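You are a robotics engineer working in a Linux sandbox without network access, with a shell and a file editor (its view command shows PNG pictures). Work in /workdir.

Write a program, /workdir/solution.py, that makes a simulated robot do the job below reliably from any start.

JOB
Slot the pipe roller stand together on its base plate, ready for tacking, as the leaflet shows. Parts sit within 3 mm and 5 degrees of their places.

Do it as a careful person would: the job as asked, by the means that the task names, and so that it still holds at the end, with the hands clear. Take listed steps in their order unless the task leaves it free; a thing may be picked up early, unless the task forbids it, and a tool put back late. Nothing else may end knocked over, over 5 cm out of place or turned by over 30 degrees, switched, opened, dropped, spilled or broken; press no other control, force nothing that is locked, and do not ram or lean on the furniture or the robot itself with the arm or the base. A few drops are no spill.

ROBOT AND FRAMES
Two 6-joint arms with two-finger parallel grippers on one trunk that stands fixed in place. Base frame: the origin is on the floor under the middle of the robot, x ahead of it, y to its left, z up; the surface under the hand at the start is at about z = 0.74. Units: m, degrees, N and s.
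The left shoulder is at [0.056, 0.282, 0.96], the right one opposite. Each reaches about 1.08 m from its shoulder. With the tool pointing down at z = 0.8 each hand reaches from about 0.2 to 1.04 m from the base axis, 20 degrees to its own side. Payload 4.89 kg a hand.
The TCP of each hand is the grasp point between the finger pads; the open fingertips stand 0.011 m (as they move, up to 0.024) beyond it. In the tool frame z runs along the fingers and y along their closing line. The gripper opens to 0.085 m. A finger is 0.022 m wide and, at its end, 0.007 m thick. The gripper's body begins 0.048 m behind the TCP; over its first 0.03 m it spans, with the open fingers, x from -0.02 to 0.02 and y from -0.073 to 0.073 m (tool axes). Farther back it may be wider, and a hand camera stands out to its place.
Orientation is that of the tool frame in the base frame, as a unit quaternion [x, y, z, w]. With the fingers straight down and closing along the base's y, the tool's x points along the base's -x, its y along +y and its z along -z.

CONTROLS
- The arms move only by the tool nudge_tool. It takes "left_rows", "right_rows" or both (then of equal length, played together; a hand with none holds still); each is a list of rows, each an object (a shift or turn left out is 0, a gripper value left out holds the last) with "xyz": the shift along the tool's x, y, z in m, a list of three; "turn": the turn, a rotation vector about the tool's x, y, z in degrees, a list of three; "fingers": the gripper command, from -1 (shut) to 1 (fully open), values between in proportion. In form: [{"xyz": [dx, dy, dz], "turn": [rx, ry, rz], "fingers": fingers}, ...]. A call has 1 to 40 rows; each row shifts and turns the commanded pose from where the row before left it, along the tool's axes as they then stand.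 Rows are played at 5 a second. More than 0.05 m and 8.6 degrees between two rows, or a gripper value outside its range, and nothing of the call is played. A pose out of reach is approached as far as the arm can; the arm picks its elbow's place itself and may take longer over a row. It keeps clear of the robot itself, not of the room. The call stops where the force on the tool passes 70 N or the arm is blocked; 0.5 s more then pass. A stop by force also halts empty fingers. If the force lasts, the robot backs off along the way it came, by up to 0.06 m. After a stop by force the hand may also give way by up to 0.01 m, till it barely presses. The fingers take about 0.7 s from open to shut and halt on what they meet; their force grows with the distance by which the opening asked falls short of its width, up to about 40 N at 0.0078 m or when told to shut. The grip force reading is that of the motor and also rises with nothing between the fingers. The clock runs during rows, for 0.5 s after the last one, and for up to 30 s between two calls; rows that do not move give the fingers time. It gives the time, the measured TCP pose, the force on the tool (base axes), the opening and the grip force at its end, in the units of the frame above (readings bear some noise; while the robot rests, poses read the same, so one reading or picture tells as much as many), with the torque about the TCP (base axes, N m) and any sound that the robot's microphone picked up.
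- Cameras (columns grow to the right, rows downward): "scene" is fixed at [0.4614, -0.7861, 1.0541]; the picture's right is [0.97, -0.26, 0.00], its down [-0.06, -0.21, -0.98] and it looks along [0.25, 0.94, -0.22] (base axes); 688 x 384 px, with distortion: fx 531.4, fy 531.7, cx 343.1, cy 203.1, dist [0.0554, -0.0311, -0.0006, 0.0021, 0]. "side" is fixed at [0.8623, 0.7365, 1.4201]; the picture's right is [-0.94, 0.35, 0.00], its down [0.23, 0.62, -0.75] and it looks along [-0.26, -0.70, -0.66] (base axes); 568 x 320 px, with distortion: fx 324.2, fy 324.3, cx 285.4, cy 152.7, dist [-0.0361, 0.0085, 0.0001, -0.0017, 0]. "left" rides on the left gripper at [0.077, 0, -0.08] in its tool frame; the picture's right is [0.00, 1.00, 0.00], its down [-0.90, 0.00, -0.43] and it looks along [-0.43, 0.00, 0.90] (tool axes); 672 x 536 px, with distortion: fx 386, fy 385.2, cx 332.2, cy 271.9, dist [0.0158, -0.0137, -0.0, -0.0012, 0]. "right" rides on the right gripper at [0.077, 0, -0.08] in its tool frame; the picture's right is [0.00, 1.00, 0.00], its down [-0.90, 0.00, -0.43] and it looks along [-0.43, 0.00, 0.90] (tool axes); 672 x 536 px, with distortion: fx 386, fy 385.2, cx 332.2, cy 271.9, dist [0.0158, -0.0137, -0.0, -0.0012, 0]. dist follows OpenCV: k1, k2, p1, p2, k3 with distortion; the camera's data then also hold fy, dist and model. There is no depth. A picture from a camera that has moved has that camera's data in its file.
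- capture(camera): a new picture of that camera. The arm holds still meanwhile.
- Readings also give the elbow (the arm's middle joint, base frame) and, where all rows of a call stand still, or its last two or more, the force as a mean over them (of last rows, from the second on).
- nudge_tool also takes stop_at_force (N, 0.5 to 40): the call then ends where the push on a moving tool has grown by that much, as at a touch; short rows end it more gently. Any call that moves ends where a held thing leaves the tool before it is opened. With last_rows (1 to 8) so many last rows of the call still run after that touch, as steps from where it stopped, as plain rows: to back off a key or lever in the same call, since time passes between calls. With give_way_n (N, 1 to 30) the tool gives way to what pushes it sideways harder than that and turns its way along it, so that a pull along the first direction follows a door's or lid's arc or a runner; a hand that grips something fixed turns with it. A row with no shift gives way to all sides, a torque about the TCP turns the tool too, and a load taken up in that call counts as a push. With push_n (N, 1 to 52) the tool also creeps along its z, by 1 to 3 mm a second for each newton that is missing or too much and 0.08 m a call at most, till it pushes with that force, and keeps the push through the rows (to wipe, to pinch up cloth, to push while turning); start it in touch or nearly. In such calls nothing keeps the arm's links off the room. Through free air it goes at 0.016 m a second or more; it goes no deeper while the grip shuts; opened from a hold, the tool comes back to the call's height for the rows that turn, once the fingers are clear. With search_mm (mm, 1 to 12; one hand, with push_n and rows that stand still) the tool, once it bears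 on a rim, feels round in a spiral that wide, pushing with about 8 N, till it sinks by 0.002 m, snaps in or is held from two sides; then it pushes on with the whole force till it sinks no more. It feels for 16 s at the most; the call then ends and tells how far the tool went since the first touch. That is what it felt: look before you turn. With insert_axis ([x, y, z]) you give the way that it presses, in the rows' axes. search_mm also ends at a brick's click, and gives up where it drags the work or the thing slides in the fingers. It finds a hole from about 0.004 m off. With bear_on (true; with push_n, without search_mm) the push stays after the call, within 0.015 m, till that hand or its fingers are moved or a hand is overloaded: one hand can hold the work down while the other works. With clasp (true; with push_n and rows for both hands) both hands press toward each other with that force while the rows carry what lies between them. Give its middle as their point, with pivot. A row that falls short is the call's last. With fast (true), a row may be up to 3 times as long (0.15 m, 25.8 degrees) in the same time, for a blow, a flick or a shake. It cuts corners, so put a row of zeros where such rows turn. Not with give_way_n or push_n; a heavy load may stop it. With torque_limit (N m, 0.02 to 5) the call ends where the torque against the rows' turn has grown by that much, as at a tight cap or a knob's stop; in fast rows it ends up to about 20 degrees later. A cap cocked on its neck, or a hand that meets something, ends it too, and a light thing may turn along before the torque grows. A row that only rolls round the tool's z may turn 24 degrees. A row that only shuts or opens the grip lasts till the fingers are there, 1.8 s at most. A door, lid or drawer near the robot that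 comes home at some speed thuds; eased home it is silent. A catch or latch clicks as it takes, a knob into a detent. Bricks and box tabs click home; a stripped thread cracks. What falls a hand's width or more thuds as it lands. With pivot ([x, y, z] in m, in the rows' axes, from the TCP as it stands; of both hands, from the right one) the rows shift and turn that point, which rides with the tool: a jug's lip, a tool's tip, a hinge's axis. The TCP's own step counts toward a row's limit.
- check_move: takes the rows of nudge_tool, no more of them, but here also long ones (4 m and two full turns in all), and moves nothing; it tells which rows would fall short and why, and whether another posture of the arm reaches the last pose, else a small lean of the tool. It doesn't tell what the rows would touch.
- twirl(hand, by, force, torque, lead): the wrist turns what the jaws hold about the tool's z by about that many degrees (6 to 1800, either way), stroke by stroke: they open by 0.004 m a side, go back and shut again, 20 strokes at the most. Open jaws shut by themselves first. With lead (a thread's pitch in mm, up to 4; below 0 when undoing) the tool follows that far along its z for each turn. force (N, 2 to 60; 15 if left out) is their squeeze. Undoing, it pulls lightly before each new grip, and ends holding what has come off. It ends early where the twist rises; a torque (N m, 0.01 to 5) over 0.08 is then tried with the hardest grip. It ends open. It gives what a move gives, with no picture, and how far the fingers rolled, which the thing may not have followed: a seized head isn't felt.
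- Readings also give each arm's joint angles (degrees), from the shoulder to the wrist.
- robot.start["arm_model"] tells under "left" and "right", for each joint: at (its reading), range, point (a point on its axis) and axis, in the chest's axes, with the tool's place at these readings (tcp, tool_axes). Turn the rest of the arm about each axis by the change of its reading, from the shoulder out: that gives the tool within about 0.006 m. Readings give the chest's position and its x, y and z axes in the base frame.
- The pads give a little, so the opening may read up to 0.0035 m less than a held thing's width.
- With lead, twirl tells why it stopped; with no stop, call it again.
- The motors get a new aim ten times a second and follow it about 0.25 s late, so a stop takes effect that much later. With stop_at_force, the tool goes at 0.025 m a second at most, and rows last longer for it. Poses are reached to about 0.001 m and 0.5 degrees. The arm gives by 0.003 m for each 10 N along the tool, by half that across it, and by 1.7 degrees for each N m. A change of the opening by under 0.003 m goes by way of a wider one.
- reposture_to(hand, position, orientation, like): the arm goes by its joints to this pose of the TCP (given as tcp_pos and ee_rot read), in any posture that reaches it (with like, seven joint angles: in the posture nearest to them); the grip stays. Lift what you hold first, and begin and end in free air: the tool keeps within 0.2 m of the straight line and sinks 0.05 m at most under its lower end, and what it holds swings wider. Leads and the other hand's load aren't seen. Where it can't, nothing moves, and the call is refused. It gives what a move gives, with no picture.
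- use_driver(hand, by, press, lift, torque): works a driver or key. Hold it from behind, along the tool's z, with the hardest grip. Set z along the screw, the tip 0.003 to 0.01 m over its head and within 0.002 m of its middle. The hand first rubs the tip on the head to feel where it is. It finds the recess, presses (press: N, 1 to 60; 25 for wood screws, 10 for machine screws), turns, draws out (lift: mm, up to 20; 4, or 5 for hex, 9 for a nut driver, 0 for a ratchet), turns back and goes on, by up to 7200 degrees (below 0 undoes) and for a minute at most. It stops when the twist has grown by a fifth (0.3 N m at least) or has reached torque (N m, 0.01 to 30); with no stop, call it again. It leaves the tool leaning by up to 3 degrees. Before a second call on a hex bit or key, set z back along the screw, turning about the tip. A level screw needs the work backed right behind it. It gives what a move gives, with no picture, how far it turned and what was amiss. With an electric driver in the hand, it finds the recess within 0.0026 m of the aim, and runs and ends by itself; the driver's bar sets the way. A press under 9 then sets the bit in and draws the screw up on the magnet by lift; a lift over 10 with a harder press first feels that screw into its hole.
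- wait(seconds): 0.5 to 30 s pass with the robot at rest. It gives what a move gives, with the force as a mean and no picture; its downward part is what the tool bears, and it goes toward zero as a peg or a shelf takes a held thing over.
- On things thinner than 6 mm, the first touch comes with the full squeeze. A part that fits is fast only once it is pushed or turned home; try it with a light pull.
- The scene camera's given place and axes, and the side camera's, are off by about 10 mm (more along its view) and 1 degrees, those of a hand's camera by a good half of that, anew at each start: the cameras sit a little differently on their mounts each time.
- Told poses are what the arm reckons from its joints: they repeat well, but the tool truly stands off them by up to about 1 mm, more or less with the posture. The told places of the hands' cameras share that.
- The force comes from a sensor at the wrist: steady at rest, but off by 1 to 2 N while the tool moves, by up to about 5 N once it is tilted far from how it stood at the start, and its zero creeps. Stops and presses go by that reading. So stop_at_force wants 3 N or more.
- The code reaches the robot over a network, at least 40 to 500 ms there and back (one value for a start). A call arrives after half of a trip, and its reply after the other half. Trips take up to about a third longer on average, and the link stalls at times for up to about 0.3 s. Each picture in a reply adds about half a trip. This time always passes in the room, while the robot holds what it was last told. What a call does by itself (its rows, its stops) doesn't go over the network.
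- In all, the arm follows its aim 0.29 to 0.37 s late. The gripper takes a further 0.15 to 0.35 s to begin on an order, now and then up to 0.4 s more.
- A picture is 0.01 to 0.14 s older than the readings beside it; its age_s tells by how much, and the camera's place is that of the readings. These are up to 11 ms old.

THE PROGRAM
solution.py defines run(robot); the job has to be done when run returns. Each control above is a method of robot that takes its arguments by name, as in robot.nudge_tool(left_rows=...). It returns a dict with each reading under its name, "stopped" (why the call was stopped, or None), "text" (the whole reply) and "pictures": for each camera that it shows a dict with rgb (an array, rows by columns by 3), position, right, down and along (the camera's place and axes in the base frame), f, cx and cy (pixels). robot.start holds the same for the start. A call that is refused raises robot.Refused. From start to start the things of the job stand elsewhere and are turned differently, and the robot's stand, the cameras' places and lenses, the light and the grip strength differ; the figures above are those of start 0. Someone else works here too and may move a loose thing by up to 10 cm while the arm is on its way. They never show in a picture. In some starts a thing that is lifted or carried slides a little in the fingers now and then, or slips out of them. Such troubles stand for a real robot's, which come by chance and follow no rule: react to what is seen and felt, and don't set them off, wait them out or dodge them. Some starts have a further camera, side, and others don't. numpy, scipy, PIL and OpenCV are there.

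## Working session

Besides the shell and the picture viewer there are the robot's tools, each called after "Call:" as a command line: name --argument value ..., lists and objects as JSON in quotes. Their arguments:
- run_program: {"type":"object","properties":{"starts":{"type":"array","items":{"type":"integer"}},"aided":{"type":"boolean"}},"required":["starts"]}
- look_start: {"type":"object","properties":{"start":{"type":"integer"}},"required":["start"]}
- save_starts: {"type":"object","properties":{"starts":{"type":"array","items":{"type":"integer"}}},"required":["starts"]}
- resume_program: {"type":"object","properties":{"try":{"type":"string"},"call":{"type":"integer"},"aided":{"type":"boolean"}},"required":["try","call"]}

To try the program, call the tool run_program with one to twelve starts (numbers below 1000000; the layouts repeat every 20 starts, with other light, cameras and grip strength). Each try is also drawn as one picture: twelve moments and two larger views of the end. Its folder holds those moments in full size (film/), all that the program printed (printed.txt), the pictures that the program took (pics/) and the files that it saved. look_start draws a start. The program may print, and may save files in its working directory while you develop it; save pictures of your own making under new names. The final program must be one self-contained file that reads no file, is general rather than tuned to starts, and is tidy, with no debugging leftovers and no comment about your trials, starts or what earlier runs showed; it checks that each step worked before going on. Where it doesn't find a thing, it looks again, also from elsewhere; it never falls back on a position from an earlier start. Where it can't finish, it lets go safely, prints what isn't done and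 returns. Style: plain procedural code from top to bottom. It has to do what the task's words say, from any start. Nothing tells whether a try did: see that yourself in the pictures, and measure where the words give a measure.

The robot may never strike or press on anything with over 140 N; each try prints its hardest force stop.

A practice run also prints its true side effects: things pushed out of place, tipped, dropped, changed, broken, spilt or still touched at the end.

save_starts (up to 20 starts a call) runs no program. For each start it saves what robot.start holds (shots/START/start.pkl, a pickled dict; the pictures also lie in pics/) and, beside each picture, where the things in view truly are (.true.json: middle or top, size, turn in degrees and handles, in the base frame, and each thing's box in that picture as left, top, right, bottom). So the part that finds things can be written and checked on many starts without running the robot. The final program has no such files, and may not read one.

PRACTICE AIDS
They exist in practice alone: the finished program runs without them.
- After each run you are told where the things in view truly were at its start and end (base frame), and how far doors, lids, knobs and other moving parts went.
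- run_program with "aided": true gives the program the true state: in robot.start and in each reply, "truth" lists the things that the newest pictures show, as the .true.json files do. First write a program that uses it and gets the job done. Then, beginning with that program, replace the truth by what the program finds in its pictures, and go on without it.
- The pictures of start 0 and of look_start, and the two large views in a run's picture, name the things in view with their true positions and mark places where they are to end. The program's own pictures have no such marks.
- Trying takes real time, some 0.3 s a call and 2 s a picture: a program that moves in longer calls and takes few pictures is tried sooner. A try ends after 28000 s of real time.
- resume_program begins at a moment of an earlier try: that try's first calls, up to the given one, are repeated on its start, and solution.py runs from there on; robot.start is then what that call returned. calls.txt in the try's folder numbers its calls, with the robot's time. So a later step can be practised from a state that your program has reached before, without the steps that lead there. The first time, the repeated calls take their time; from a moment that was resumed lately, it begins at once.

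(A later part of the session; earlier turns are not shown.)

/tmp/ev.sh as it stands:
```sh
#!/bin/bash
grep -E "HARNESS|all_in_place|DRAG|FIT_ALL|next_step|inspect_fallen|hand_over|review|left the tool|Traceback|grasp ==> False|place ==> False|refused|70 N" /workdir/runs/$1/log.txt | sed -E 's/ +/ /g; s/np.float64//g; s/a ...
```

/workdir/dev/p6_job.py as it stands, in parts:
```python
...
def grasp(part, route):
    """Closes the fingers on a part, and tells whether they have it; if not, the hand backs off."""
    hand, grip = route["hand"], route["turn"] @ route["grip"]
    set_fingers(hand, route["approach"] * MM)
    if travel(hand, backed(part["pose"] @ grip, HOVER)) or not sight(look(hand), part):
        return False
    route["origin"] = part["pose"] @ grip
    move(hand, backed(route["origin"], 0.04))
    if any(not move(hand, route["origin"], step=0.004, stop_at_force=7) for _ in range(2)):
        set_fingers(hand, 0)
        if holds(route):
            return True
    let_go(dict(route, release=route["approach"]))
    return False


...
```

Call:
run_program --starts '[400,401,402,403,404,405,406,407,408,409,410,411]' --aided false

```text
start 400: the program ran to its end; ended at 1322 s after 509 calls; force stops 0; side effects: none; picture: runs/017_start400/film.png
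truly, at the start (base frame, m): slotted base plate middle [0.669, 0.126, 0.744], turned 17.0 degrees; cross web middle [0.626, 0.35, 0.775], turned -90.0 degrees; cross web middle [0.668, 0.35, 0.775], turned -90.0 degrees; cross web middle [0.71, 0.35, 0.775], turned -90.0 degrees; notched side cheek middle [0.752, 0.35, 0.787], turned -90.0 degrees; notched side cheek middle [0.794, 0.35, 0.787], turned -90.0 degrees; orange roller middle [0.77, -0.199, 0.777], turned -90.0 degrees; loop handle middle [0.655, -0.175, 0.779], turned -90.0 degrees; orange roller middle [0.77, -0.309, 0.777], turned -90.0 degrees; loop handle middle [0.655, -0.23, 0.779], turned -90.0 degrees; coppered weld nut middle [0.757, -0.073, 0.747], turned -86.0 degrees; coppered weld nut middle [0.674, -0.023, 0.747], turned -108.0 degrees; coppered weld nut middle [0.584, -0.056, 0.747], turned 146.0 degrees; coppered weld nut middle [0.551, -0.16, 0.747], turned -69.0 degrees
truly, at the end (base frame, m): slotted base plate middle [0.669, 0.125, 0.744], turned 18.0 degrees; cross web middle [0.745, 0.15, 0.766], turned 108.0 degrees; cross web middle [0.593, 0.101, 0.766], turned 108.0 degrees; cross web middle [0.669, 0.126, 0.766], turned 108.0 degrees; notched side cheek middle [0.66, 0.152, 0.778], turned -162.0 degrees; notched side cheek middle [0.677, 0.099, 0.778], turned -162.0 degrees; orange roller middle [0.715, 0.14, 0.803], turned -162.0 degrees; loop handle middle [0.784, 0.163, 0.775], turned -162.0 degrees; orange roller middle [0.623, 0.111, 0.803], turned -162.0 degrees; loop handle middle [0.553, 0.088, 0.775], turned 18.0 degrees; coppered weld nut middle [0.535, 0.145, 0.751], turned -102.0 degrees; coppered weld nut middle [0.803, 0.106, 0.751], turned -102.0 degrees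; coppered weld nut middle [0.571, 0.032, 0.751], turned 138.0 degrees; coppered weld nut middle [0.766, 0.219, 0.751], turned -102.0 degrees
t=1321 real=1962 views=135

start 401: the program ran to its end; ended at 2862 s after 919 calls; force stops 0; side effects: none; picture: runs/017_start401/film.png
truly, at the start (base frame, m): slotted base plate middle [0.804, 0.062, 0.744], turned 20.0 degrees; cross web middle [0.726, 0.35, 0.775], turned -90.0 degrees; cross web middle [0.768, 0.35, 0.775], turned -90.0 degrees; cross web middle [0.81, 0.35, 0.775], turned -90.0 degrees; notched side cheek middle [0.852, 0.35, 0.787], turned -90.0 degrees; notched side cheek middle [0.894, 0.35, 0.787], turned -90.0 degrees; orange roller middle [0.87, -0.199, 0.777], turned -90.0 degrees; loop handle middle [0.755, -0.175, 0.779], turned -90.0 degrees; orange roller middle [0.87, -0.309, 0.777], turned -90.0 degrees; loop handle middle [0.755, -0.23, 0.779], turned -90.0 degrees; coppered weld nut middle [0.932, -0.091, 0.747], turned -68.0 degrees; coppered weld nut middle [0.653, -0.373, 0.747], turned -37.0 degrees; coppered weld nut middle [0.825, -0.448, 0.747], turned 171.0 degrees; coppered weld nut middle [0.911, -0.378, 0.747], turned -150.0 degrees
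truly, at the end (base frame, m): slotted base plate middle [0.804, 0.062, 0.744], turned 20.0 degrees; cross web middle [0.804, 0.062, 0.766], turned -70.0 degrees; cross web middle [0.729, 0.035, 0.766], turned -70.0 degrees; cross web middle [0.879, 0.089, 0.766], turned 110.0 degrees; notched side cheek middle [0.814, 0.036, 0.778], turned 20.0 degrees; notched side cheek middle [0.795, 0.088, 0.778], turned 20.0 degrees; orange roller middle [0.759, 0.047, 0.803], turned -160.0 degrees; loop handle middle [0.741, 0.236, 0.751], turned 52.0 degrees; orange roller middle [0.85, 0.079, 0.803], turned -160.0 degrees; loop handle middle [0.689, 0.021, 0.775], turned -160.0 degrees; coppered weld nut middle [0.939, 0.048, 0.751], turned -40.0 degrees; coppered weld nut middle [0.669, 0.075, 0.751], turned -40.0 degrees; coppered weld nut middle [0.709, -0.035, 0.751], turned 140.0 degrees; coppered weld nut middle [0.898, 0.159, 0.751], turned 140.0 degrees
Not done: 1 of the handles not seated
t=2862 real=4287 views=266

start 402: the program ran to its end; ended at 943 s after 406 calls; force stops 0; side effects: none; picture: runs/017_start402/film.png
truly, at the start (base frame, m): slotted base plate middle [0.779, 0.103, 0.744], turned -71.0 degrees; cross web middle [0.676, 0.4, 0.775], turned -90.0 degrees; cross web middle [0.718, 0.4, 0.775], turned -90.0 degrees; cross web middle [0.76, 0.4, 0.775], turned -90.0 degrees; notched side cheek middle [0.802, 0.4, 0.787], turned -90.0 degrees; notched side cheek middle [0.844, 0.4, 0.787], turned -90.0 degrees; orange roller middle [0.82, -0.149, 0.777], turned -90.0 degrees; loop handle middle [0.705, -0.125, 0.779], turned -90.0 degrees; orange roller middle [0.82, -0.259, 0.777], turned -90.0 degrees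; loop handle middle [0.705, -0.18, 0.779], turned -90.0 degrees; coppered weld nut middle [0.809, 0.04, 0.755], turned -14.0 degrees; coppered weld nut middle [0.61, -0.284, 0.747], turned -132.0 degrees; coppered weld nut middle [0.938, -0.135, 0.747], turned -83.0 degrees; coppered weld nut middle [0.759, -0.051, 0.755], turned -33.0 degrees
truly, at the end (base frame, m): slotted base plate middle [0.778, 0.102, 0.744], turned -71.0 degrees; cross web middle [0.805, 0.027, 0.766], turned -161.0 degrees; cross web middle [0.752, 0.178, 0.766], turned -160.0 degrees; cross web middle [0.778, 0.102, 0.766], turned -161.0 degrees; notched side cheek middle [0.805, 0.111, 0.778], turned 109.0 degrees; notched side cheek middle [0.752, 0.093, 0.778], turned 109.0 degrees; orange roller middle [0.761, 0.147, 0.803], turned -70.0 degrees; loop handle middle [0.738, 0.217, 0.775], turned -70.0 degrees; orange roller middle [0.793, 0.057, 0.803], turned -70.0 degrees; loop handle middle [0.819, -0.013, 0.775], turned -71.0 degrees; coppered weld nut middle [0.763, -0.032, 0.751], turned -11.0 degrees; coppered weld nut middle [0.874, 0.007, 0.751], turned -130.0 degrees; coppered weld nut middle [0.682, 0.198, 0.751], turned -70.0 degrees; coppered weld nut middle [0.794, 0.237, 0.751], turned -11.0 degrees
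t=943 real=1280 views=101

start 403: the program ran to its end; ended at 1169 s after 476 calls; force stops 0; side effects: none; picture: runs/017_start403/film.png
truly, at the start (base frame, m): slotted base plate middle [0.701, 0.067, 0.744], turned -98.0 degrees; cross web middle [0.676, 0.35, 0.775], turned -90.0 degrees; cross web middle [0.718, 0.35, 0.775], turned -90.0 degrees; cross web middle [0.76, 0.35, 0.775], turned -90.0 degrees; notched side cheek middle [0.802, 0.35, 0.787], turned -90.0 degrees; notched side cheek middle [0.844, 0.35, 0.787], turned -90.0 degrees; orange roller middle [0.82, -0.199, 0.777], turned -90.0 degrees; loop handle middle [0.705, -0.175, 0.779], turned -90.0 degrees; orange roller middle [0.82, -0.309, 0.777], turned -90.0 degrees; loop handle middle [0.705, -0.23, 0.779], turned -90.0 degrees; coppered weld nut middle [0.556, -0.269, 0.747], turned 131.0 degrees; coppered weld nut middle [0.812, -0.446, 0.747], turned 138.0 degrees; coppered weld nut middle [0.83, -0.128, 0.747], turned -31.0 degrees; coppered weld nut middle [0.898, -0.281, 0.747], turned -153.0 degrees
truly, at the end (base frame, m): slotted base plate middle [0.7, 0.066, 0.744], turned -98.0 degrees; cross web middle [0.689, -0.013, 0.766], turned -8.0 degrees; cross web middle [0.7, 0.066, 0.767], turned -8.0 degrees; cross web middle [0.711, 0.145, 0.766], turned 172.0 degrees; notched side cheek middle [0.673, 0.07, 0.778], turned 82.0 degrees; notched side cheek middle [0.728, 0.062, 0.778], turned -98.0 degrees; orange roller middle [0.693, 0.019, 0.803], turned -98.0 degrees; loop handle middle [0.718, 0.187, 0.775], turned -98.0 degrees; orange roller middle [0.708, 0.114, 0.803], turned -98.0 degrees; loop handle middle [0.684, -0.055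, 0.775], turned -98.0 degrees; coppered weld nut middle [0.625, -0.046, 0.751], turned 142.0 degrees; coppered weld nut middle [0.659, 0.195, 0.751], turned 142.0 degrees; coppered weld nut middle [0.776, 0.179, 0.751], turned 22.0 degrees; coppered weld nut middle [0.742, -0.063, 0.751], turned -158.0 degrees
t=1169 real=1610 views=116

start 404: the program ran to its end; ended at 902 s after 398 calls; force stops 0; side effects: none; picture: runs/017_start404/film.png
truly, at the start (base frame, m): slotted base plate middle [0.657, 0.009, 0.744], turned 90.0 degrees; cross web middle [0.626, 0.3, 0.775], turned -90.0 degrees; cross web middle [0.668, 0.3, 0.775], turned -90.0 degrees; cross web middle [0.71, 0.3, 0.775], turned -90.0 degrees; notched side cheek middle [0.752, 0.3, 0.787], turned -90.0 degrees; notched side cheek middle [0.794, 0.3, 0.787], turned -90.0 degrees; orange roller middle [0.77, -0.249, 0.777], turned -90.0 degrees; loop handle middle [0.655, -0.225, 0.779], turned -90.0 degrees; orange roller middle [0.77, -0.359, 0.777], turned -90.0 degrees; loop handle middle [0.655, -0.28, 0.779], turned -90.0 degrees; coppered weld nut middle [0.521, -0.119, 0.747], turned 122.0 degrees; coppered weld nut middle [0.557, -0.481, 0.747], turned 18.0 degrees; coppered weld nut middle [0.853, -0.479, 0.747], turned -47.0 degrees; coppered weld nut middle [0.502, -0.328, 0.747], turned 0.0 degrees; roller stand leaflet middle [0.971, 0.059, 0.873], turned -102.0 degrees
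truly, at the end (base frame, m): slotted base plate middle [0.657, 0.009, 0.744], turned 90.0 degrees; cross web middle [0.657, 0.089, 0.766], turned -180.0 degrees; cross web middle [0.657, 0.009, 0.766], turned -180.0 degrees; cross web middle [0.657, -0.071, 0.766], turned -180.0 degrees; notched side cheek middle [0.685, 0.009, 0.778], turned -90.0 degrees; notched side cheek middle [0.629, 0.009, 0.778], turned 90.0 degrees; orange roller middle [0.657, 0.058, 0.803], turned -90.0 degrees; loop handle middle [0.657, 0.131, 0.775], turned -90.0 degrees; orange roller middle [0.657, -0.038, 0.803], turned -90.0 degrees; loop handle middle [0.658, -0.113, 0.775], turned -90.0 degrees; coppered weld nut middle [0.716, -0.113, 0.751], turned 150.0 degrees; coppered weld nut middle [0.598, 0.131, 0.751], turned 30.0 degrees; coppered weld nut middle [0.598, -0.113, 0.751], turned -30.0 degrees; coppered weld nut middle [0.716, 0.131, 0.751], turned 30.0 degrees
t=902 real=1221 views=101

start 405: the program ran to its end; ended at 1840 s after 688 calls; force stops 0; side effects: none; picture: runs/017_start405/film.png
truly, at the start (base frame, m): slotted base plate middle [0.789, 0.028, 0.744], turned -88.0 degrees; cross web middle [0.676, 0.3, 0.775], turned -90.0 degrees; cross web middle [0.718, 0.3, 0.775], turned -90.0 degrees; cross web middle [0.76, 0.3, 0.775], turned -90.0 degrees; notched side cheek middle [0.802, 0.3, 0.787], turned -90.0 degrees; notched side cheek middle [0.844, 0.3, 0.787], turned -90.0 degrees; orange roller middle [0.82, -0.249, 0.777], turned -90.0 degrees; loop handle middle [0.705, -0.225, 0.779], turned -90.0 degrees; orange roller middle [0.82, -0.359, 0.777], turned -90.0 degrees; loop handle middle [0.705, -0.28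, 0.779], turned -90.0 degrees; coppered weld nut middle [0.857, -0.157, 0.747], turned 66.0 degrees; coppered weld nut middle [0.772, 0.018, 0.755], turned 52.0 degrees; coppered weld nut middle [0.773, -0.498, 0.747], turned 164.0 degrees; coppered weld nut middle [0.887, -0.323, 0.747], turned 112.0 degrees
truly, at the end (base frame, m): slotted base plate middle [0.786, 0.026, 0.744], turned -90.0 degrees; cross web middle [0.786, 0.026, 0.766], turned -180.0 degrees; cross web middle [0.786, -0.054, 0.766], turned 0.0 degrees; cross web middle [0.785, 0.106, 0.766], turned -180.0 degrees; notched side cheek middle [0.758, 0.026, 0.778], turned -90.0 degrees; notched side cheek middle [0.814, 0.026, 0.778], turned -90.0 degrees; orange roller middle [0.787, -0.022, 0.803], turned -90.0 degrees; loop handle middle [0.786, 0.148, 0.775], turned -90.0 degrees; orange roller middle [0.784, 0.074, 0.803], turned -90.0 degrees; loop handle middle [0.787, -0.095, 0.775], turned -90.0 degrees; coppered weld nut middle [0.846, -0.095, 0.751], turned 150.0 degrees; coppered weld nut middle [0.727, 0.148, 0.751], turned 31.0 degrees; coppered weld nut middle [0.728, -0.096, 0.751], turned 150.0 degrees; coppered weld nut middle [0.845, 0.149, 0.751], turned 90.0 degrees
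t=1840 real=2580 views=176

start 406: the program ran to its end; ended at 2587 s after 915 calls; force stops 0; side effects: none; picture: runs/017_start406/film.png
truly, at the start (base frame, m): slotted base plate middle [0.611, 0.175, 0.744], turned -87.0 degrees; cross web middle [0.526, 0.45, 0.775], turned -90.0 degrees; cross web middle [0.568, 0.45, 0.775], turned -90.0 degrees; cross web middle [0.61, 0.45, 0.775], turned -90.0 degrees; notched side cheek middle [0.652, 0.45, 0.787], turned -90.0 degrees; notched side cheek middle [0.694, 0.45, 0.787], turned -90.0 degrees; orange roller middle [0.67, -0.099, 0.777], turned -90.0 degrees; loop handle middle [0.555, -0.075, 0.779], turned -90.0 degrees; orange roller middle [0.67, -0.209, 0.777], turned -90.0 degrees; loop handle middle [0.555, -0.13, 0.779], turned -90.0 degrees; coppered weld nut middle [0.419, 0.131, 0.747], turned -106.0 degrees; coppered weld nut middle [0.549, -0.359, 0.747], turned -138.0 degrees; coppered weld nut middle [0.46, -0.234, 0.747], turned 10.0 degrees; coppered weld nut middle [0.715, -0.005, 0.747], turned -6.0 degrees; roller stand leaflet middle [0.916, 0.139, 0.873], turned -103.0 degrees; folding rule middle [0.99, -0.31, 0.757], turned -82.0 degrees
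truly, at the end (base frame, m): slotted base plate middle [0.61, 0.174, 0.744], turned -87.0 degrees; cross web middle [0.61, 0.174, 0.766], turned -177.0 degrees; cross web middle [0.614, 0.094, 0.766], turned -177.0 degrees; cross web middle [0.606, 0.254, 0.766], turned -177.0 degrees; notched side cheek middle [0.638, 0.175, 0.778], turned -87.0 degrees; notched side cheek middle [0.582, 0.172, 0.778], turned 93.0 degrees; orange roller middle [0.608, 0.222, 0.803], turned -87.0 degrees; loop handle middle [0.617, 0.052, 0.775], turned -87.0 degrees; orange roller middle [0.613, 0.126, 0.803], turned -87.0 degrees; loop handle middle [0.604, 0.296, 0.775], turned -87.0 degrees; coppered weld nut middle [0.676, 0.056, 0.751], turned -87.0 degrees; coppered weld nut middle [0.558, 0.05, 0.751], turned -147.0 degrees; coppered weld nut middle [0.663, 0.299, 0.751], turned 34.0 degrees; coppered weld nut middle [0.545, 0.293, 0.755], turned 33.0 degrees
t=2587 real=3981 views=249

start 407: the program ran to its end; ended at 1054 s after 429 calls; force stops 0; side effects: none; picture: runs/017_start407/film.png
truly, at the start (base frame, m): slotted base plate middle [0.605, 0.059, 0.744], turned 3.0 degrees; cross web middle [0.576, 0.3, 0.775], turned -90.0 degrees; cross web middle [0.618, 0.3, 0.775], turned -90.0 degrees; cross web middle [0.66, 0.3, 0.775], turned -90.0 degrees; notched side cheek middle [0.702, 0.3, 0.787], turned -90.0 degrees; notched side cheek middle [0.744, 0.3, 0.787], turned -90.0 degrees; orange roller middle [0.72, -0.249, 0.777], turned -90.0 degrees; loop handle middle [0.605, -0.225, 0.779], turned -90.0 degrees; orange roller middle [0.72, -0.359, 0.777], turned -90.0 degrees; loop handle middle [0.605, -0.28, 0.779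], turned -90.0 degrees; coppered weld nut middle [0.849, -0.141, 0.747], turned -7.0 degrees; coppered weld nut middle [0.682, -0.06, 0.747], turned 17.0 degrees; coppered weld nut middle [0.638, -0.131, 0.747], turned -158.0 degrees; coppered weld nut middle [0.635, -0.066, 0.747], turned -107.0 degrees
truly, at the end (base frame, m): slotted base plate middle [0.605, 0.059, 0.744], turned 3.0 degrees; cross web middle [0.605, 0.059, 0.766], turned 93.0 degrees; cross web middle [0.685, 0.063, 0.766], turned 93.0 degrees; cross web middle [0.525, 0.055, 0.766], turned 93.0 degrees; notched side cheek middle [0.603, 0.087, 0.778], turned -177.0 degrees; notched side cheek middle [0.606, 0.031, 0.778], turned -177.0 degrees; orange roller middle [0.557, 0.058, 0.803], turned -177.0 degrees; loop handle middle [0.726, 0.065, 0.775], turned -177.0 degrees; orange roller middle [0.652, 0.063, 0.803], turned -177.0 degrees; loop handle middle [0.483, 0.053, 0.775], turned -178.0 degrees; coppered weld nut middle [0.486, -0.006, 0.751], turned -57.0 degrees; coppered weld nut middle [0.723, 0.125, 0.751], turned 3.0 degrees; coppered weld nut middle [0.73, 0.007, 0.751], turned -177.0 degrees; coppered weld nut middle [0.48, 0.112, 0.751], turned -117.0 degrees
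t=1054 real=1363 views=110

start 408: the program ran to its end; ended at 991 s after 401 calls; force stops 0; side effects: none; picture: runs/017_start408/film.png
truly, at the start (base frame, m): slotted base plate middle [0.669, 0.178, 0.744], turned -179.0 degrees; cross web middle [0.626, 0.45, 0.775], turned -90.0 degrees; cross web middle [0.668, 0.45, 0.775], turned -90.0 degrees; cross web middle [0.71, 0.45, 0.775], turned -90.0 degrees; notched side cheek middle [0.752, 0.45, 0.787], turned -90.0 degrees; notched side cheek middle [0.794, 0.45, 0.787], turned -90.0 degrees; orange roller middle [0.77, -0.099, 0.777], turned -90.0 degrees; loop handle middle [0.655, -0.075, 0.779], turned -90.0 degrees; orange roller middle [0.77, -0.209, 0.777], turned -90.0 degrees; loop handle middle [0.655, -0.13, 0.779], turned -90.0 degrees; coppered weld nut middle [0.905, -0.1, 0.747], turned -92.0 degrees; coppered weld nut middle [0.759, -0.293, 0.747], turned 98.0 degrees; coppered weld nut middle [0.744, 0.045, 0.747], turned -154.0 degrees; coppered weld nut middle [0.652, 0.046, 0.747], turned 48.0 degrees
truly, at the end (base frame, m): slotted base plate middle [0.669, 0.178, 0.744], turned -179.0 degrees; cross web middle [0.749, 0.18, 0.766], turned 91.0 degrees; cross web middle [0.589, 0.176, 0.766], turned 91.0 degrees; cross web middle [0.669, 0.178, 0.766], turned 91.0 degrees; notched side cheek middle [0.669, 0.206, 0.778], turned -179.0 degrees; notched side cheek middle [0.67, 0.15, 0.778], turned -179.0 degrees; orange roller middle [0.717, 0.178, 0.803], turned 1.0 degrees; loop handle middle [0.791, 0.18, 0.775], turned -179.0 degrees; orange roller middle [0.622, 0.178, 0.803], turned -179.0 degrees; loop handle middle [0.547, 0.175, 0.775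], turned -179.0 degrees; coppered weld nut middle [0.546, 0.234, 0.751], turned -179.0 degrees; coppered weld nut middle [0.549, 0.117, 0.751], turned 121.0 degrees; coppered weld nut middle [0.79, 0.239, 0.751], turned -179.0 degrees; coppered weld nut middle [0.792, 0.121, 0.751], turned 1.0 degrees
t=991 real=1285 views=101

start 409: the program ran to its end; ended at 913 s after 401 calls; force stops 0; side effects: none; picture: runs/017_start409/film.png
truly, at the start (base frame, m): slotted base plate middle [0.704, 0.007, 0.744], turned -17.0 degrees; cross web middle [0.626, 0.3, 0.775], turned -90.0 degrees; cross web middle [0.668, 0.3, 0.775], turned -90.0 degrees; cross web middle [0.71, 0.3, 0.775], turned -90.0 degrees; notched side cheek middle [0.752, 0.3, 0.787], turned -90.0 degrees; notched side cheek middle [0.794, 0.3, 0.787], turned -90.0 degrees; orange roller middle [0.77, -0.249, 0.777], turned -90.0 degrees; loop handle middle [0.655, -0.225, 0.779], turned -90.0 degrees; orange roller middle [0.77, -0.359, 0.777], turned -90.0 degrees; loop handle middle [0.655, -0.28, 0.779], turned -90.0 degrees; coppered weld nut middle [0.82, -0.476, 0.747], turned -33.0 degrees; coppered weld nut middle [0.787, 0.035, 0.755], turned -37.0 degrees; coppered weld nut middle [0.766, -0.092, 0.755], turned 155.0 degrees; coppered weld nut middle [0.952, -0.294, 0.747], turned -172.0 degrees
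truly, at the end (base frame, m): slotted base plate middle [0.704, 0.007, 0.744], turned -17.0 degrees; cross web middle [0.627, 0.031, 0.766], turned -107.0 degrees; cross web middle [0.78, -0.016, 0.766], turned -107.0 degrees; cross web middle [0.704, 0.007, 0.766], turned -107.0 degrees; notched side cheek middle [0.712, 0.034, 0.778], turned -17.0 degrees; notched side cheek middle [0.695, -0.019, 0.778], turned 163.0 degrees; orange roller middle [0.657, 0.021, 0.803], turned -17.0 degrees; loop handle middle [0.587, 0.043, 0.775], turned -17.0 degrees; orange roller middle [0.749, -0.007, 0.803], turned -17.0 degrees; loop handle middle [0.821, -0.029, 0.775], turned -17.0 degrees; coppered weld nut middle [0.803, -0.085, 0.751], turned -17.0 degrees; coppered weld nut middle [0.604, 0.099, 0.751], turned -17.0 degrees; coppered weld nut middle [0.57, -0.013, 0.751], turned 163.0 degrees; coppered weld nut middle [0.838, 0.028, 0.751], turned 162.0 degrees
t=913 real=1208 views=101

start 410: the program ran to its end; ended at 999 s after 411 calls; force stops 0; side effects: none; picture: runs/017_start410/film.png
truly, at the start (base frame, m): slotted base plate middle [0.747, 0.105, 0.744], turned -68.0 degrees; cross web middle [0.626, 0.4, 0.775], turned -90.0 degrees; cross web middle [0.668, 0.4, 0.775], turned -90.0 degrees; cross web middle [0.71, 0.4, 0.775], turned -90.0 degrees; notched side cheek middle [0.752, 0.4, 0.787], turned -90.0 degrees; notched side cheek middle [0.794, 0.4, 0.787], turned -90.0 degrees; orange roller middle [0.77, -0.149, 0.777], turned -90.0 degrees; loop handle middle [0.655, -0.125, 0.779], turned -90.0 degrees; orange roller middle [0.77, -0.259, 0.777], turned -90.0 degrees; loop handle middle [0.655, -0.18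, 0.779], turned -90.0 degrees; coppered weld nut middle [0.748, -0.021, 0.755], turned -146.0 degrees; coppered weld nut middle [0.563, 0.024, 0.747], turned 13.0 degrees; coppered weld nut middle [0.563, -0.106, 0.747], turned 66.0 degrees; coppered weld nut middle [0.894, -0.237, 0.747], turned -64.0 degrees
truly, at the end (base frame, m): slotted base plate middle [0.747, 0.105, 0.744], turned -68.0 degrees; cross web middle [0.747, 0.105, 0.766], turned -158.0 degrees; cross web middle [0.717, 0.179, 0.766], turned -158.0 degrees; cross web middle [0.777, 0.031, 0.766], turned -158.0 degrees; notched side cheek middle [0.773, 0.116, 0.778], turned -68.0 degrees; notched side cheek middle [0.721, 0.095, 0.778], turned -68.0 degrees; orange roller middle [0.765, 0.061, 0.803], turned -68.0 degrees; loop handle middle [0.702, 0.218, 0.775], turned -68.0 degrees; orange roller middle [0.729, 0.15, 0.803], turned -68.0 degrees; loop handle middle [0.793, -0.008, 0.775], turned -68.0 degrees; coppered weld nut middle [0.647, 0.197, 0.751], turned -129.0 degrees; coppered weld nut middle [0.738, -0.03, 0.751], turned 52.0 degrees; coppered weld nut middle [0.757, 0.24, 0.751], turned 112.0 degrees; coppered weld nut middle [0.848, 0.014, 0.751], turned -68.0 degrees
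t=999 real=1426 views=103

start 411: the program ran to its end; ended at 966 s after 405 calls; force stops 0; side effects: none; picture: runs/017_start411/film.png
truly, at the start (base frame, m): slotted base plate middle [0.806, 0.07, 0.744], turned 96.0 degrees; cross web middle [0.676, 0.35, 0.775], turned -90.0 degrees; cross web middle [0.718, 0.35, 0.775], turned -90.0 degrees; cross web middle [0.76, 0.35, 0.775], turned -90.0 degrees; notched side cheek middle [0.802, 0.35, 0.787], turned -90.0 degrees; notched side cheek middle [0.844, 0.35, 0.787], turned -90.0 degrees; orange roller middle [0.82, -0.199, 0.777], turned -90.0 degrees; loop handle middle [0.705, -0.175, 0.779], turned -90.0 degrees; orange roller middle [0.82, -0.309, 0.777], turned -90.0 degrees; loop handle middle [0.705, -0.23, 0.779], turned -90.0 degrees; coppered weld nut middle [0.675, 0.014, 0.747], turned -57.0 degrees; coppered weld nut middle [0.64, -0.047, 0.747], turned 148.0 degrees; coppered weld nut middle [0.774, -0.412, 0.747], turned 95.0 degrees; coppered weld nut middle [0.56, -0.273, 0.747], turned -56.0 degrees
truly, at the end (base frame, m): slotted base plate middle [0.806, 0.07, 0.744], turned 96.0 degrees; cross web middle [0.814, -0.009, 0.766], turned -174.0 degrees; cross web middle [0.806, 0.07, 0.766], turned -174.0 degrees; cross web middle [0.798, 0.15, 0.766], turned -174.0 degrees; notched side cheek middle [0.834, 0.073, 0.778], turned 96.0 degrees; notched side cheek middle [0.778, 0.067, 0.778], turned 96.0 degrees; orange roller middle [0.799, 0.118, 0.803], turned -84.0 degrees; loop handle middle [0.794, 0.192, 0.775], turned -84.0 degrees; orange roller middle [0.81, 0.023, 0.803], turned -84.0 degrees; loop handle middle [0.819, -0.051, 0.775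], turned -84.0 degrees; coppered weld nut middle [0.735, 0.186, 0.751], turned -24.0 degrees; coppered weld nut middle [0.852, 0.198, 0.751], turned 96.0 degrees; coppered weld nut middle [0.877, -0.045, 0.751], turned 96.0 degrees; coppered weld nut middle [0.759, -0.057, 0.751], turned -24.0 degrees
t=966 real=1312 views=101
```

```bash
cd /workdir; for s in 406 401; do echo "== $s"; /tmp/ev.sh 017_start$s 105; done
```

```text
== 406
 234 seat nut at [418 131 744. ] lean 0 right cost 1 tool lean 0/0
 295 review ==> True seated nut
 295 seat nut at [ 460 -233 744. ] lean 0 left cost 1 tool lean 0/0
 368 review ==> True seated nut
 368 seat nut at [714 -4 744. ] lean 0 left cost 1 tool lean 0/0
 423 review ==> True seated nut
 423 seat nut at [ 548 -358 744. ] lean 0 right cost 1 tool lean 0/0
 446 #169 right {} p [ 548 -358 910] F [-0, 0, -0] w 0 stopped in row 7 (right hand): the held thing left
 448 place ==> False
 499 seat nut at [ 548 -358 744. ] lean 0 right cost 1 tool lean 0/0
 529 #202 right {} p [557 50 858] F [-0, 0, 0] w 0 stopped in row 7 (right hand): the held thing left the
 532 place ==> False
 589 seat nut at [557 49 748. ] lean 0 left cost 3 tool lean 0/0
 639 review ==> True seated nut
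 639 seat cheek at [651 449 756] lean 1 left cost 0 tool lean 1/0
 696 review ==> True seated cheek
 696 seat cheek at [693 449 756] lean 1 left cost -0 tool lean 1/0
 762 review ==> True seated cheek
 762 seat web at [608 450 756 ] lean 0 left cost -0 tool lean 0/0
 868 place ==> False
1004 seat web at [608 447 756] lean 0 left cost -0 tool lean 0/0
1084 review ==> True seated web
1084 seat web at [567 449 756] lean 0 left cost -0 tool lean 0/0
1144 review ==> True seated web
1144 seat web at [525 449 756 ] lean 0 left cost 0 tool lean 0/0
1266 place ==> False
1335 seat web at [525 448 756] lean 0 left cost 0 tool lean 0/0
1443 place ==> False
1513 seat web at [525. 448 756] lean 0 left cost 0 tool lean 0/0
1606 place ==> False
1608 #582 left {} p [569 305 910] F [0, -1, -0] w 0 stopped in row 9 (left hand): the held thing left the
1747 insp web v170 spot [569 305 ] ==> True (([578 , 299, 751, 29, 12, 30]), (31.78793087620745)) best 0 
1747 drag web at [578 299 751] lean 32 right cost 5 tool lean 0/0
1856 seat web at [524 458 756] lean 0 left cost 0 tool lean 0/0
1879 grasp ==> False
1948 insp web v189 spot [553 299] ==> True (([540 , 315, 750, 86 , 31, 31]), (90.50132721622059)) best 0 
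1948 handover web at [540 315 750] lean 91 left cost 13 tool lean 1/45
1996 hand_over ==> seat
2037 review ==> True seated web
2037 seat roller at [ 670 -208 776] lean 0 right cost 1 tool lean 0/0
2097 review ==> True seated roller
2097 seat roller at [670 -98 776] lean 0 left cost 1 tool lean 0/0
2180 review ==> True seated roller
2180 seat handle at [ 554 -130 751] lean 0 left cost -0 tool lean 0/0
2255 review ==> True seated handle
2255 seat handle at [555 -74 751] lean 0 left cost -0 tool lean 0/0
2308 review ==> True seated handle
2332 all_in_place ==> False [0, 0, 0, 0, 0, 0, 0, 0, 0, 0, 0, 0, 0]
2332 none
2385 drag nut at [536 342 750] lean 180 left cost 30 tool lean 0/0
2486 seat nut at [481 322 740. ] lean 0 right cost 3 tool lean 0/0
2550 review ==> True seated nut
2580 all_in_place ==> True [0, 0, 0, 0, 0, 0, 0, 0, 0, 0, 0, 0, 0]
== 401
 236 seat nut at [ 653 -372 744. ] lean 0 right cost 1 tool lean 0/0
 314 review ==> True seated nut
 314 seat nut at [ 825 -448 744. ] lean 0 right cost 1 tool lean 0/0
 372 review ==> True seated nut
 372 seat nut at [932 -90 744. ] lean 0 right cost 5 tool lean 30/30
 434 review ==> True seated nut
 434 detour nut at [ 911 -377 744. ] lean 0 right cost 1 tool lean 9/9
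 511 seat nut at [805 61 751] lean 0 left cost 2 tool lean 10/10
 570 review ==> True seated nut
 570 seat cheek at [894 350 756] lean 0 left cost 0 tool lean 0/0
 629 review ==> True seated cheek
 629 seat cheek at [852 350 756] lean 0 left cost -0 tool lean 0/0
 695 review ==> True seated cheek
 695 seat web at [810 349 756] lean 0 left cost -0 tool lean 0/0
 715 #260 left {} p [810 349 861] F [-1, 0, 0] w 0 stopped in row 10 (left hand): the held thing left the
 762 seat web at [768 350 756] lean 0 left cost -0 tool lean 0/0
 825 review ==> True seated web
 825 seat web at [726. 350 756] lean 0 left cost -0 tool lean 0/0
 887 review ==> True seated web
 887 seat web at [810 349 756] lean 0 left cost 0 tool lean 0/0
 950 review ==> True seated web
 950 seat roller at [ 870 -197 776] lean 0 right cost 1 tool lean 0/0
1015 review ==> True seated roller
1015 seat roller at [ 870 -308 776] lean 0 right cost 2 tool lean 12/12
1075 review ==> True seated roller
1075 seat handle at [ 754 -229 751] lean 0 right cost -0 tool lean 0/0
1211 review ==> True seated handle
1211 seat handle at [ 755 -173 751] lean 1 left cost 1 tool lean 20/20
1289 #463 left {} p [773 225 946] F [-1, 0, 0] w 0 stopped in row 16 (left hand): the held thing left the
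1293 place ==> False
1360 insp handle v123 spot [699 251] ==> True (([712, 263, 747, 85, -37. , -35]), (91.34373204640859)) be
1360 handover handle at [712 263 747] lean 91 left cost 8 tool lean 1/45
1389 hand_over ==> handover
1480 insp handle v135 spot [697 253] ==> True (([710, 265, 747, 85, -36, -36]), (91.10764311675716)) best
1480 handover handle at [710 265 747] lean 91 left cost 9 tool lean 1/45
1537 hand_over ==> handover
1626 insp handle v147 spot [693 254] ==> True (([711, 265, 747, 85 , -38, -37 ]), (91.17802594344474)) be
1626 handover handle at [711 265 747] lean 91 left cost 8 tool lean 1/45
1654 hand_over ==> handover
1746 insp handle v159 spot [696 257] ==> True (([707, 268, 754, 98, -41, -29]), (105.2563408363452)) best
1746 handover handle at [707 268 754] lean 105 left cost 9 tool lean 15/45
1784 grasp ==> False
1854 insp handle v170 spot [694 254] ==> True (([712, 270, 749. , 87 , -39, -36]), (93.95330310264848)) b
1854 handover handle at [712 270 749. ] lean 94 left cost 9 tool lean 4/45
1893 grasp ==> False
1964 insp handle v181 spot [694 254] ==> True (([712, 266, 747, 85, -38. , -37]), (91.19024198331566)) be
1964 handover handle at [712 266 747] lean 91 left cost 8 tool lean 1/45
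2020 hand_over ==> handover
2112 insp handle v193 spot [697 253] ==> True (([712, 266, 747, 85 , -37, -36]), (90.98014108149293)) bes
2112 handover handle at [712 266 747] lean 91 left cost 8 tool lean 1/45
2168 hand_over ==> handover
2257 insp handle v205 spot [697 253] ==> True (([711, 270, 749, 88, -37, -36]), (94.07412462526158)) best
2257 handover handle at [711 270 749] lean 94 left cost 9 tool lean 4/45
2295 grasp ==> False
2364 insp handle v216 spot [696 257] ==> True (([712, 267, 747 , 85, -36, -36]), (90.97546053173068)) bes
2364 handover handle at [712 267 747 ] lean 91 left cost 8 tool lean 1/45
2410 #774 left {} p [715 236 836] F [-1, -0, -1] w 0 stopped in row 11 (left hand): the held thing left t
2482 insp handle v227 spot [697 253] ==> True (([761, 251, 767, 106, -59, -36]), (118.35882851947535)) be
2482 handover handle at [761 251 767] lean 118 left cost 6 tool lean 28/45
2520 hand_over ==> handover
2609 insp handle v239 spot [739 242] ==> True (([761, 252, 758, 94, -47, -39]), (102.65276259017733)) bes
2609 handover handle at [761 252 758] lean 103 left cost 7 tool lean 13/45
2640 hand_over ==> handover
2728 insp handle v251 spot [738 241] ==> True (([761, 252, 758, 95, -44, -40]), (102.27179342472387)) bes
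2728 handover handle at [761 252 758] lean 102 left cost 7 tool lean 13/45
2759 hand_over ==> handover
2851 insp handle v263 spot [742 240] ==> True (([762, 252, 758, 96, -44 , -39 ]), (102.94250245761411)) b
```

```bash
cd /workdir; for s in 400 403 405 407; do echo "== $s"; /tmp/ev.sh 017_start$s 105 | grep -vE "review ==> True seated|^ *[0-9]+ seat .* lean 0 "; done; grep -h all_in_place runs/017_*/log.txt | cut -c1-130
```

```text
== 400
 408 grasp ==> False
 944 #383 right {} p [ 654 -229 879] F [-0, 1, -0] w 0 stopped in row 10 (right hand): the held thing lef
1013 insp handle v104 spot [ 652 -214] ==> True (([ 653, -232, 758, 1, -127, -123]), (91.96359053857464))
1013 handover handle at [ 653 -232 758] lean 92 left cost 9 tool lean 2/45
1068 hand_over ==> seat
1103 none
1165 insp handle v121 spot [ 654 -229] ==> True (([ 658, -157, 760, 9, -141, -101 ]), (108.35996066851706
1165 handover handle at [ 658 -157 760] lean 108 left cost 10 tool lean 18/45
1246 hand_over ==> seat
1313 all_in_place ==> True [0, 0, 0, 0, 0, 0, 0, 0, 0, 0, 0, 0, 0]
== 403
 284 #120 right {} p [ 812 -444 910. ] F [0, 0, 0] w 0 stopped in row 8 (right hand): the held thing left
 287 place ==> False
 446 detour nut at [ 765 -435 751] lean 180 right cost 24 tool lean 18/52
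 510 detour nut at [693 65 759] lean 90 left cost 5 tool lean 27/48
1161 all_in_place ==> True [0, 0, 0, 0, 0, 0, 0, 0, 0, 0, 0, 0, 0]
== 405
 379 #147 right {} p [850 -96 910] F [0, -0, 0] w 0 stopped in row 8 (right hand): the held thing left th
 381 place ==> False
 491 detour nut at [ 886 -322 744. ] lean 0 right cost 0 tool lean 0/0
 612 seat cheek at [801 299 756] lean 1 left cost 0 tool lean 1/0
 667 seat cheek at [843 299 756] lean 1 left cost 0 tool lean 1/0
 685 #271 left {} p [844 299 868] F [0, -0, 0] w 0 stopped in row 11 (left hand): the held thing left the
 761 insp cheek v77 spot [843 299] ==> True (([850, 300, 768, 72 , -63, -64]), (89.7290750641065)) best 0
 761 handover cheek at [850 300 768] lean 90 left cost 8 tool lean 1/45
 813 hand_over ==> seat
 935 #361 left {} p [760 299 910] F [0, -0, -0] w 0 stopped in row 7 (left hand): the held thing left the
 938 place ==> False
 978 seat web at [759 299 756] lean 1 left cost -0 tool lean 1/0
1144 place ==> False
1273 grasp ==> False
1423 place ==> False
1688 seat handle at [ 705 -279 751] lean 1 right cost -0 tool lean 1/0
1740 seat handle at [ 705 -224 751] lean 1 left cost 0 tool lean 10/10
1831 all_in_place ==> True [0, 0, 0, 0, 0, 0, 0, 0, 0, 0, 0, 0, 0]
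== 407
 354 grasp ==> False
 915 seat handle at [ 607 -223 752] lean 1 right cost -0 tool lean 1/0
 968 seat handle at [ 606 -279 752] lean 1 right cost -0 tool lean 1/0
1046 all_in_place ==> True [0, 0, 0, 0, 0, 0, 0, 0, 0, 0, 0, 0, 0]
1313.9 all_in_place ==> True [0.85, 0.87, 0.95, 0.95, 0.94, 0.77, 0.77, 0.87, 0.81, 0.84, 0.91, 0.75, 0.81]
 936.5 all_in_place ==> True [0.75, 0.82, 0.9, 0.95, 0.9, 0.69, 0.75, 0.75, 0.76, 0.89, 0.85, 0.83, 0.87]
1161.4 all_in_place ==> True [0.85, 0.83, 0.93, 0.93, 0.92, 0.67, 0.72, 0.82, 0.76, 0.88, 0.9, 0.87, 0.82]
 895.1 all_in_place ==> True [0.82, 0.8, 0.84, 0.87, 0.82, 0.66, 0.67, 0.73, 0.74, 0.84, 0.83, 0.84, 0.77]
1831.5 all_in_place ==> True [0.72, 0.77, 0.82, 0.68, 0.62, 0.7, 0.69, 0.83, 0.82, 0.82, 0.77, 0.78, 0.86]
2332.2 all_in_place ==> False [0.85, 0.83, 0.7, 0.67, 0.81, 0.8, 0.83, 0.86, 0.23, 0.85, 0.96, 0.9, 0.92]
2580.1 all_in_place ==> True [0.86, 0.68, 0.64, 0.67, 0.79, 0.76, 0.86, 0.84, 0.71, 0.96, 0.93, 0.9, 0.64]
1046.2 all_in_place ==> True [0.68, 0.86, 0.86, 0.93, 0.84, 0.68, 0.72, 0.72, 0.78, 0.87, 0.8, 0.89, 0.82]
 984.0 all_in_place ==> True [0.81, 0.86, 0.91, 0.93, 0.92, 0.72, 0.79, 0.75, 0.85, 0.83, 0.87, 0.83, 0.88]
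 905.9 all_in_place ==> True [0.82, 0.86, 0.89, 0.88, 0.94, 0.77, 0.8, 0.79, 0.77, 0.84, 0.87, 0.88, 0.86]
 991.5 all_in_place ==> True [0.68, 0.83, 0.95, 0.93, 0.92, 0.74, 0.68, 0.75, 0.77, 0.87, 0.86, 0.85, 0.89]
 958.3 all_in_place ==> True [0.93, 0.77, 0.95, 0.93, 0.9, 0.68, 0.7, 0.81, 0.82, 0.87, 0.88, 0.73, 0.86]
```

```bash
cd /workdir; c(){ awk -v a=$2 -v b=$3 '$1+0>=a && $1+0<=b' runs/$1/log.txt | sed -E 's/ +/ /g; s/ \[[0-9.]+s\]//; s/stop_at_force/saf/' | cut -c1-${4:-150}; }; c 017_start406 762.5 870 | grep -v "^ *\['"; echo; c 017_start406 1144 1270 | grep -v "^ *\['"
```

```text
 772.8 locate v80 web d=[-0.05 0.1 -0.02 -0.51 -0.02 0.07] share 0.98
 775.7 #300 left {'saf': 7} p [609.3 450.2 796.2] F [-0.2, -0.5, 0.8] w 0.022 
 778.7 #301 left {} p [609.3 450.2 796.2] F [0.4, -0.5, 0.6] w 0.0049 
 780.5 grasp ==> True
 783.7 pick ==> True
 792.8 locate v81 web d=[ 2.89 -0.07 -2.06 -0.03 0.1 -0.03] share 0.77
 792.8 locate v81 web d=[ 0.94 -0.14 -0. 0.06 -0. 0.02] share 0.75
 792.8 locate v81 plate d=[ 0.12 0.09 0.03 -0.01 -0.04 0.03] share 0.82
 796.1 locate v82 web d=[ 2.58 -0.05 -1.81 -0.02 0.45 -0.01] share 0.72
 796.1 locate v82 web d=[ 0.39 -0.11 -0.01 0.07 -0.01 0.03] share 0.73
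 796.1 locate v82 plate d=[ 0.2 -0.19 0.03 -0. 0.03 -0.01] share 0.84
 798.4 #310 left {'saf': 8} p [605.8 254.8 794.4] F [0.1, -0.4, -1.1] w 0.0049 stopped in row 32 (left hand): TOUCH
 805.7 #311 left {'push_n': 15, 'search_mm': 2.5} p [606.3 253.5 794. ] F [1.7, 6.1, 4.3] w 0.0057 
 805.7 ['the left tool went since the first touch: [0.0002, -0.0015, -0.0004]']
 828.7 locate v83 web d=[ 0.97 0.01 -4.71 0.01 -1.16 -0.07] share 0.69
 828.7 locate v83 web d=[ 0.37 -0.06 -0. 0.02 -0. -0.05] share 0.57
 828.7 locate v83 plate d=[ 1.3 -0.4 0.14 0.02 0. 0.15] share 0.83
 831.8 locate v84 web d=[ 3.33 -0.02 -1.61 -0.02 0.06 -0.01] share 0.70
 831.8 locate v84 web d=[ 0.83 -0.06 -0. 0.06 -0. 0.01] share 0.63
 831.8 locate v84 plate d=[-0.04 -0.04 -0.15 0. -0.01 0.01] share 0.80
 834.1 #318 left {'saf': 8} p [603.6 253.2 801.3] F [2.6, 0.7, -1.4] w 0.0049 stopped in row 29 (left hand): TOUCH
 840.6 #319 left {'push_n': 15, 'search_mm': 3.0} p [605.3 253. 793.5] F [1.6, 0.0, 1.6] w 0.0049 stopped in row 2 (left hand): it sank and bears agai
 840.6 ['the left tool went since the first touch: [0.0016, -0.0003, -0.0073]', 'stopped in row 2 (left hand): it sank and bears again, or is held fro
 849.7 locate v85 web d=[ 2.34 -0.05 -2.69 -0.04 -0.17 -0.02] share 0.74
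 849.7 locate v85 web d=[ 1.01 -0.09 -0. 0.03 -0. -0.02] share 0.68
 849.7 locate v85 plate d=[ 0.05 -0.03 0.07 -0.01 -0.05 -0.07] share 0.82
 852.8 locate v86 web d=[ 3.3 -0.08 -0.76 -0.04 0.31 -0. ] share 0.74
 852.8 locate v86 web d=[ 0.35 -0.14 -0. 0.1 -0. 0.04] share 0.71
 852.8 locate v86 plate d=[-0.01 0.19 0.06 -0. -0.01 0.03] share 0.83
 855.1 #326 left {'saf': 8} p [603.8 253. 800.4] F [2.5, -0.5, -2.9] w 0.0049 stopped in row 29 (left hand): TOUCH
 861.7 #327 left {'push_n': 15, 'search_mm': 3.5} p [605.1 253.4 793.4] F [0.3, -0.3, 1.5] w 0.0049 stopped in row 2 (left hand): it sank and bears ag
 861.7 ['the left tool went since the first touch: [0.001, 0.0001, -0.0065]', 'stopped in row 2 (left hand): it sank and bears again, or is held from 
 868.3 place ==> False

1144.4 locate v115 plate d=[-0.72 0.51 -0.02 -0.02 0.09 -0.12] share 0.75
1144.4 review ==> True seated web [-0.3 -0.19 -0.18 -0.09 -0.02 -0.09] [0.91, 0.91, 0.41] []
1144.4 advance ==> True
1144.4 next_step seat web at [525.21 449.91 756.5 ] lean 0 -> [0. 0.] lean 0 left cost 0.1 tool lean 0/0 grip [ 0. 0. 40. 0. 180. 0.] w5
1144.4 #429 left {} p [568.2 57.3 914.3] F [0.2, 0.3, 0.4] w 0.022 
1154.0 locate v116 web d=[ 0. -0.35 -0.02 -0.75 -0. 0.15] share 0.96
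1156.8 #434 left {'saf': 7} p [526.7 450.4 796.8] F [-0.2, -0.4, 0.7] w 0.022 
1159.8 #435 left {} p [526.5 450.4 796.9] F [-0.8, -0.3, 0.6] w 0.0049 
1161.4 grasp ==> True
1164.6 pick ==> True
1173.6 locate v117 web d=[ 1.53 -0.03 -3.71 0. -0.19 -0.07] share 0.73
1173.6 locate v117 web d=[ 1.01 -0.1 -0. 0.04 0. -0.04] share 0.65
1173.6 locate v117 plate d=[-0.09 0.2 0.25 -0.02 -0.02 -0.03] share 0.85
1176.7 locate v118 web d=[ 2.75 -0.04 -2.72 -0.01 1. -0.1 ] share 0.71
1176.7 locate v118 web d=[ 0.81 -0.13 0. -0.04 0. 0.14] share 0.71
1176.7 locate v118 plate d=[ 0.08 -0.01 -0.35 -0.02 0.02 -0.01] share 0.85
1178.9 #444 left {'saf': 8} p [610.3 174.1 794.3] F [0.4, -0.1, 0.9] w 0.0049 stopped in row 33 (left hand): TOUCH
1186.3 #445 left {'push_n': 15, 'search_mm': 2.5} p [610. 174.1 793.8] F [6.8, -2.8, 5.2] w 0.0061 
1186.3 ['the left tool went since the first touch: [-0.0003, 0.0, -0.0005]']
1209.3 locate v119 web d=[ 1.16 -0.03 -3.68 -0.03 -0.05 -0.1 ] share 0.68
1209.3 locate v119 web d=[ 0.89 -0.09 -0. 0.02 -0. -0.05] share 0.62
1209.3 locate v119 plate d=[-0.02 -0.12 0.35 -0.02 0.01 -0.01] share 0.86
1212.4 locate v120 web d=[ 1.28 -0. -2.99 -0.03 -0.62 -0.06] share 0.70
1212.4 locate v120 web d=[ 0.8 -0.08 -0. 0.04 -0. -0.01] share 0.71
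1212.4 locate v120 plate d=[-0.24 -0.04 -0.41 0.01 -0.03 -0.02] share 0.86
1214.8 #452 left {'saf': 8} p [610.1 174.3 793.5] F [0.7, -0.3, 1.3] w 0.0049 stopped in row 32 (left hand): TOUCH
1222.1 #453 left {'push_n': 15, 'search_mm': 3.0} p [610.3 174. 793.1] F [1.8, 7.2, 3.3] w 0.0053 
1222.1 ['the left tool went since the first touch: [0.0, -0.0003, -0.0004]']
1245.0 locate v121 web d=[ 1.39 -0.01 -3.79 -0.02 -0.98 -0.08] share 0.72
1245.0 locate v121 web d=[ 1.26 -0.08 -0. 0.04 0. -0.04] share 0.70
1245.0 locate v121 plate d=[ 0.29 -0.02 0.25 -0. 0.03 -0.03] share 0.85
1248.0 locate v122 web d=[ 2.14 -0.02 -2.27 -0.03 0.56 -0.05] share 0.68
1248.0 locate v122 web d=[ 0.87 -0.06 -0. 0.04 -0. -0. ] share 0.70
1248.0 locate v122 plate d=[ 0.07 0.03 0.54 -0.04 -0.03 0.08] share 0.84
1250.3 #460 left {'saf': 8} p [610.2 174. 793.2] F [0.4, -0.7, 0.9] w 0.0049 stopped in row 33 (left hand): TOUCH
1257.8 #461 left {'push_n': 15, 'search_mm': 3.5} p [611.3 174.2 793.1] F [-0.9, 0.5, 1.3] w 0.0049 stopped in row 2 (left hand): it sank and bears ag
1257.8 ['the left tool went since the first touch: [0.0009, 0.0001, -0.0002]', 'stopped in row 2 (left hand): it sank and bears again, or is held from
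1266.8 place ==> False
```

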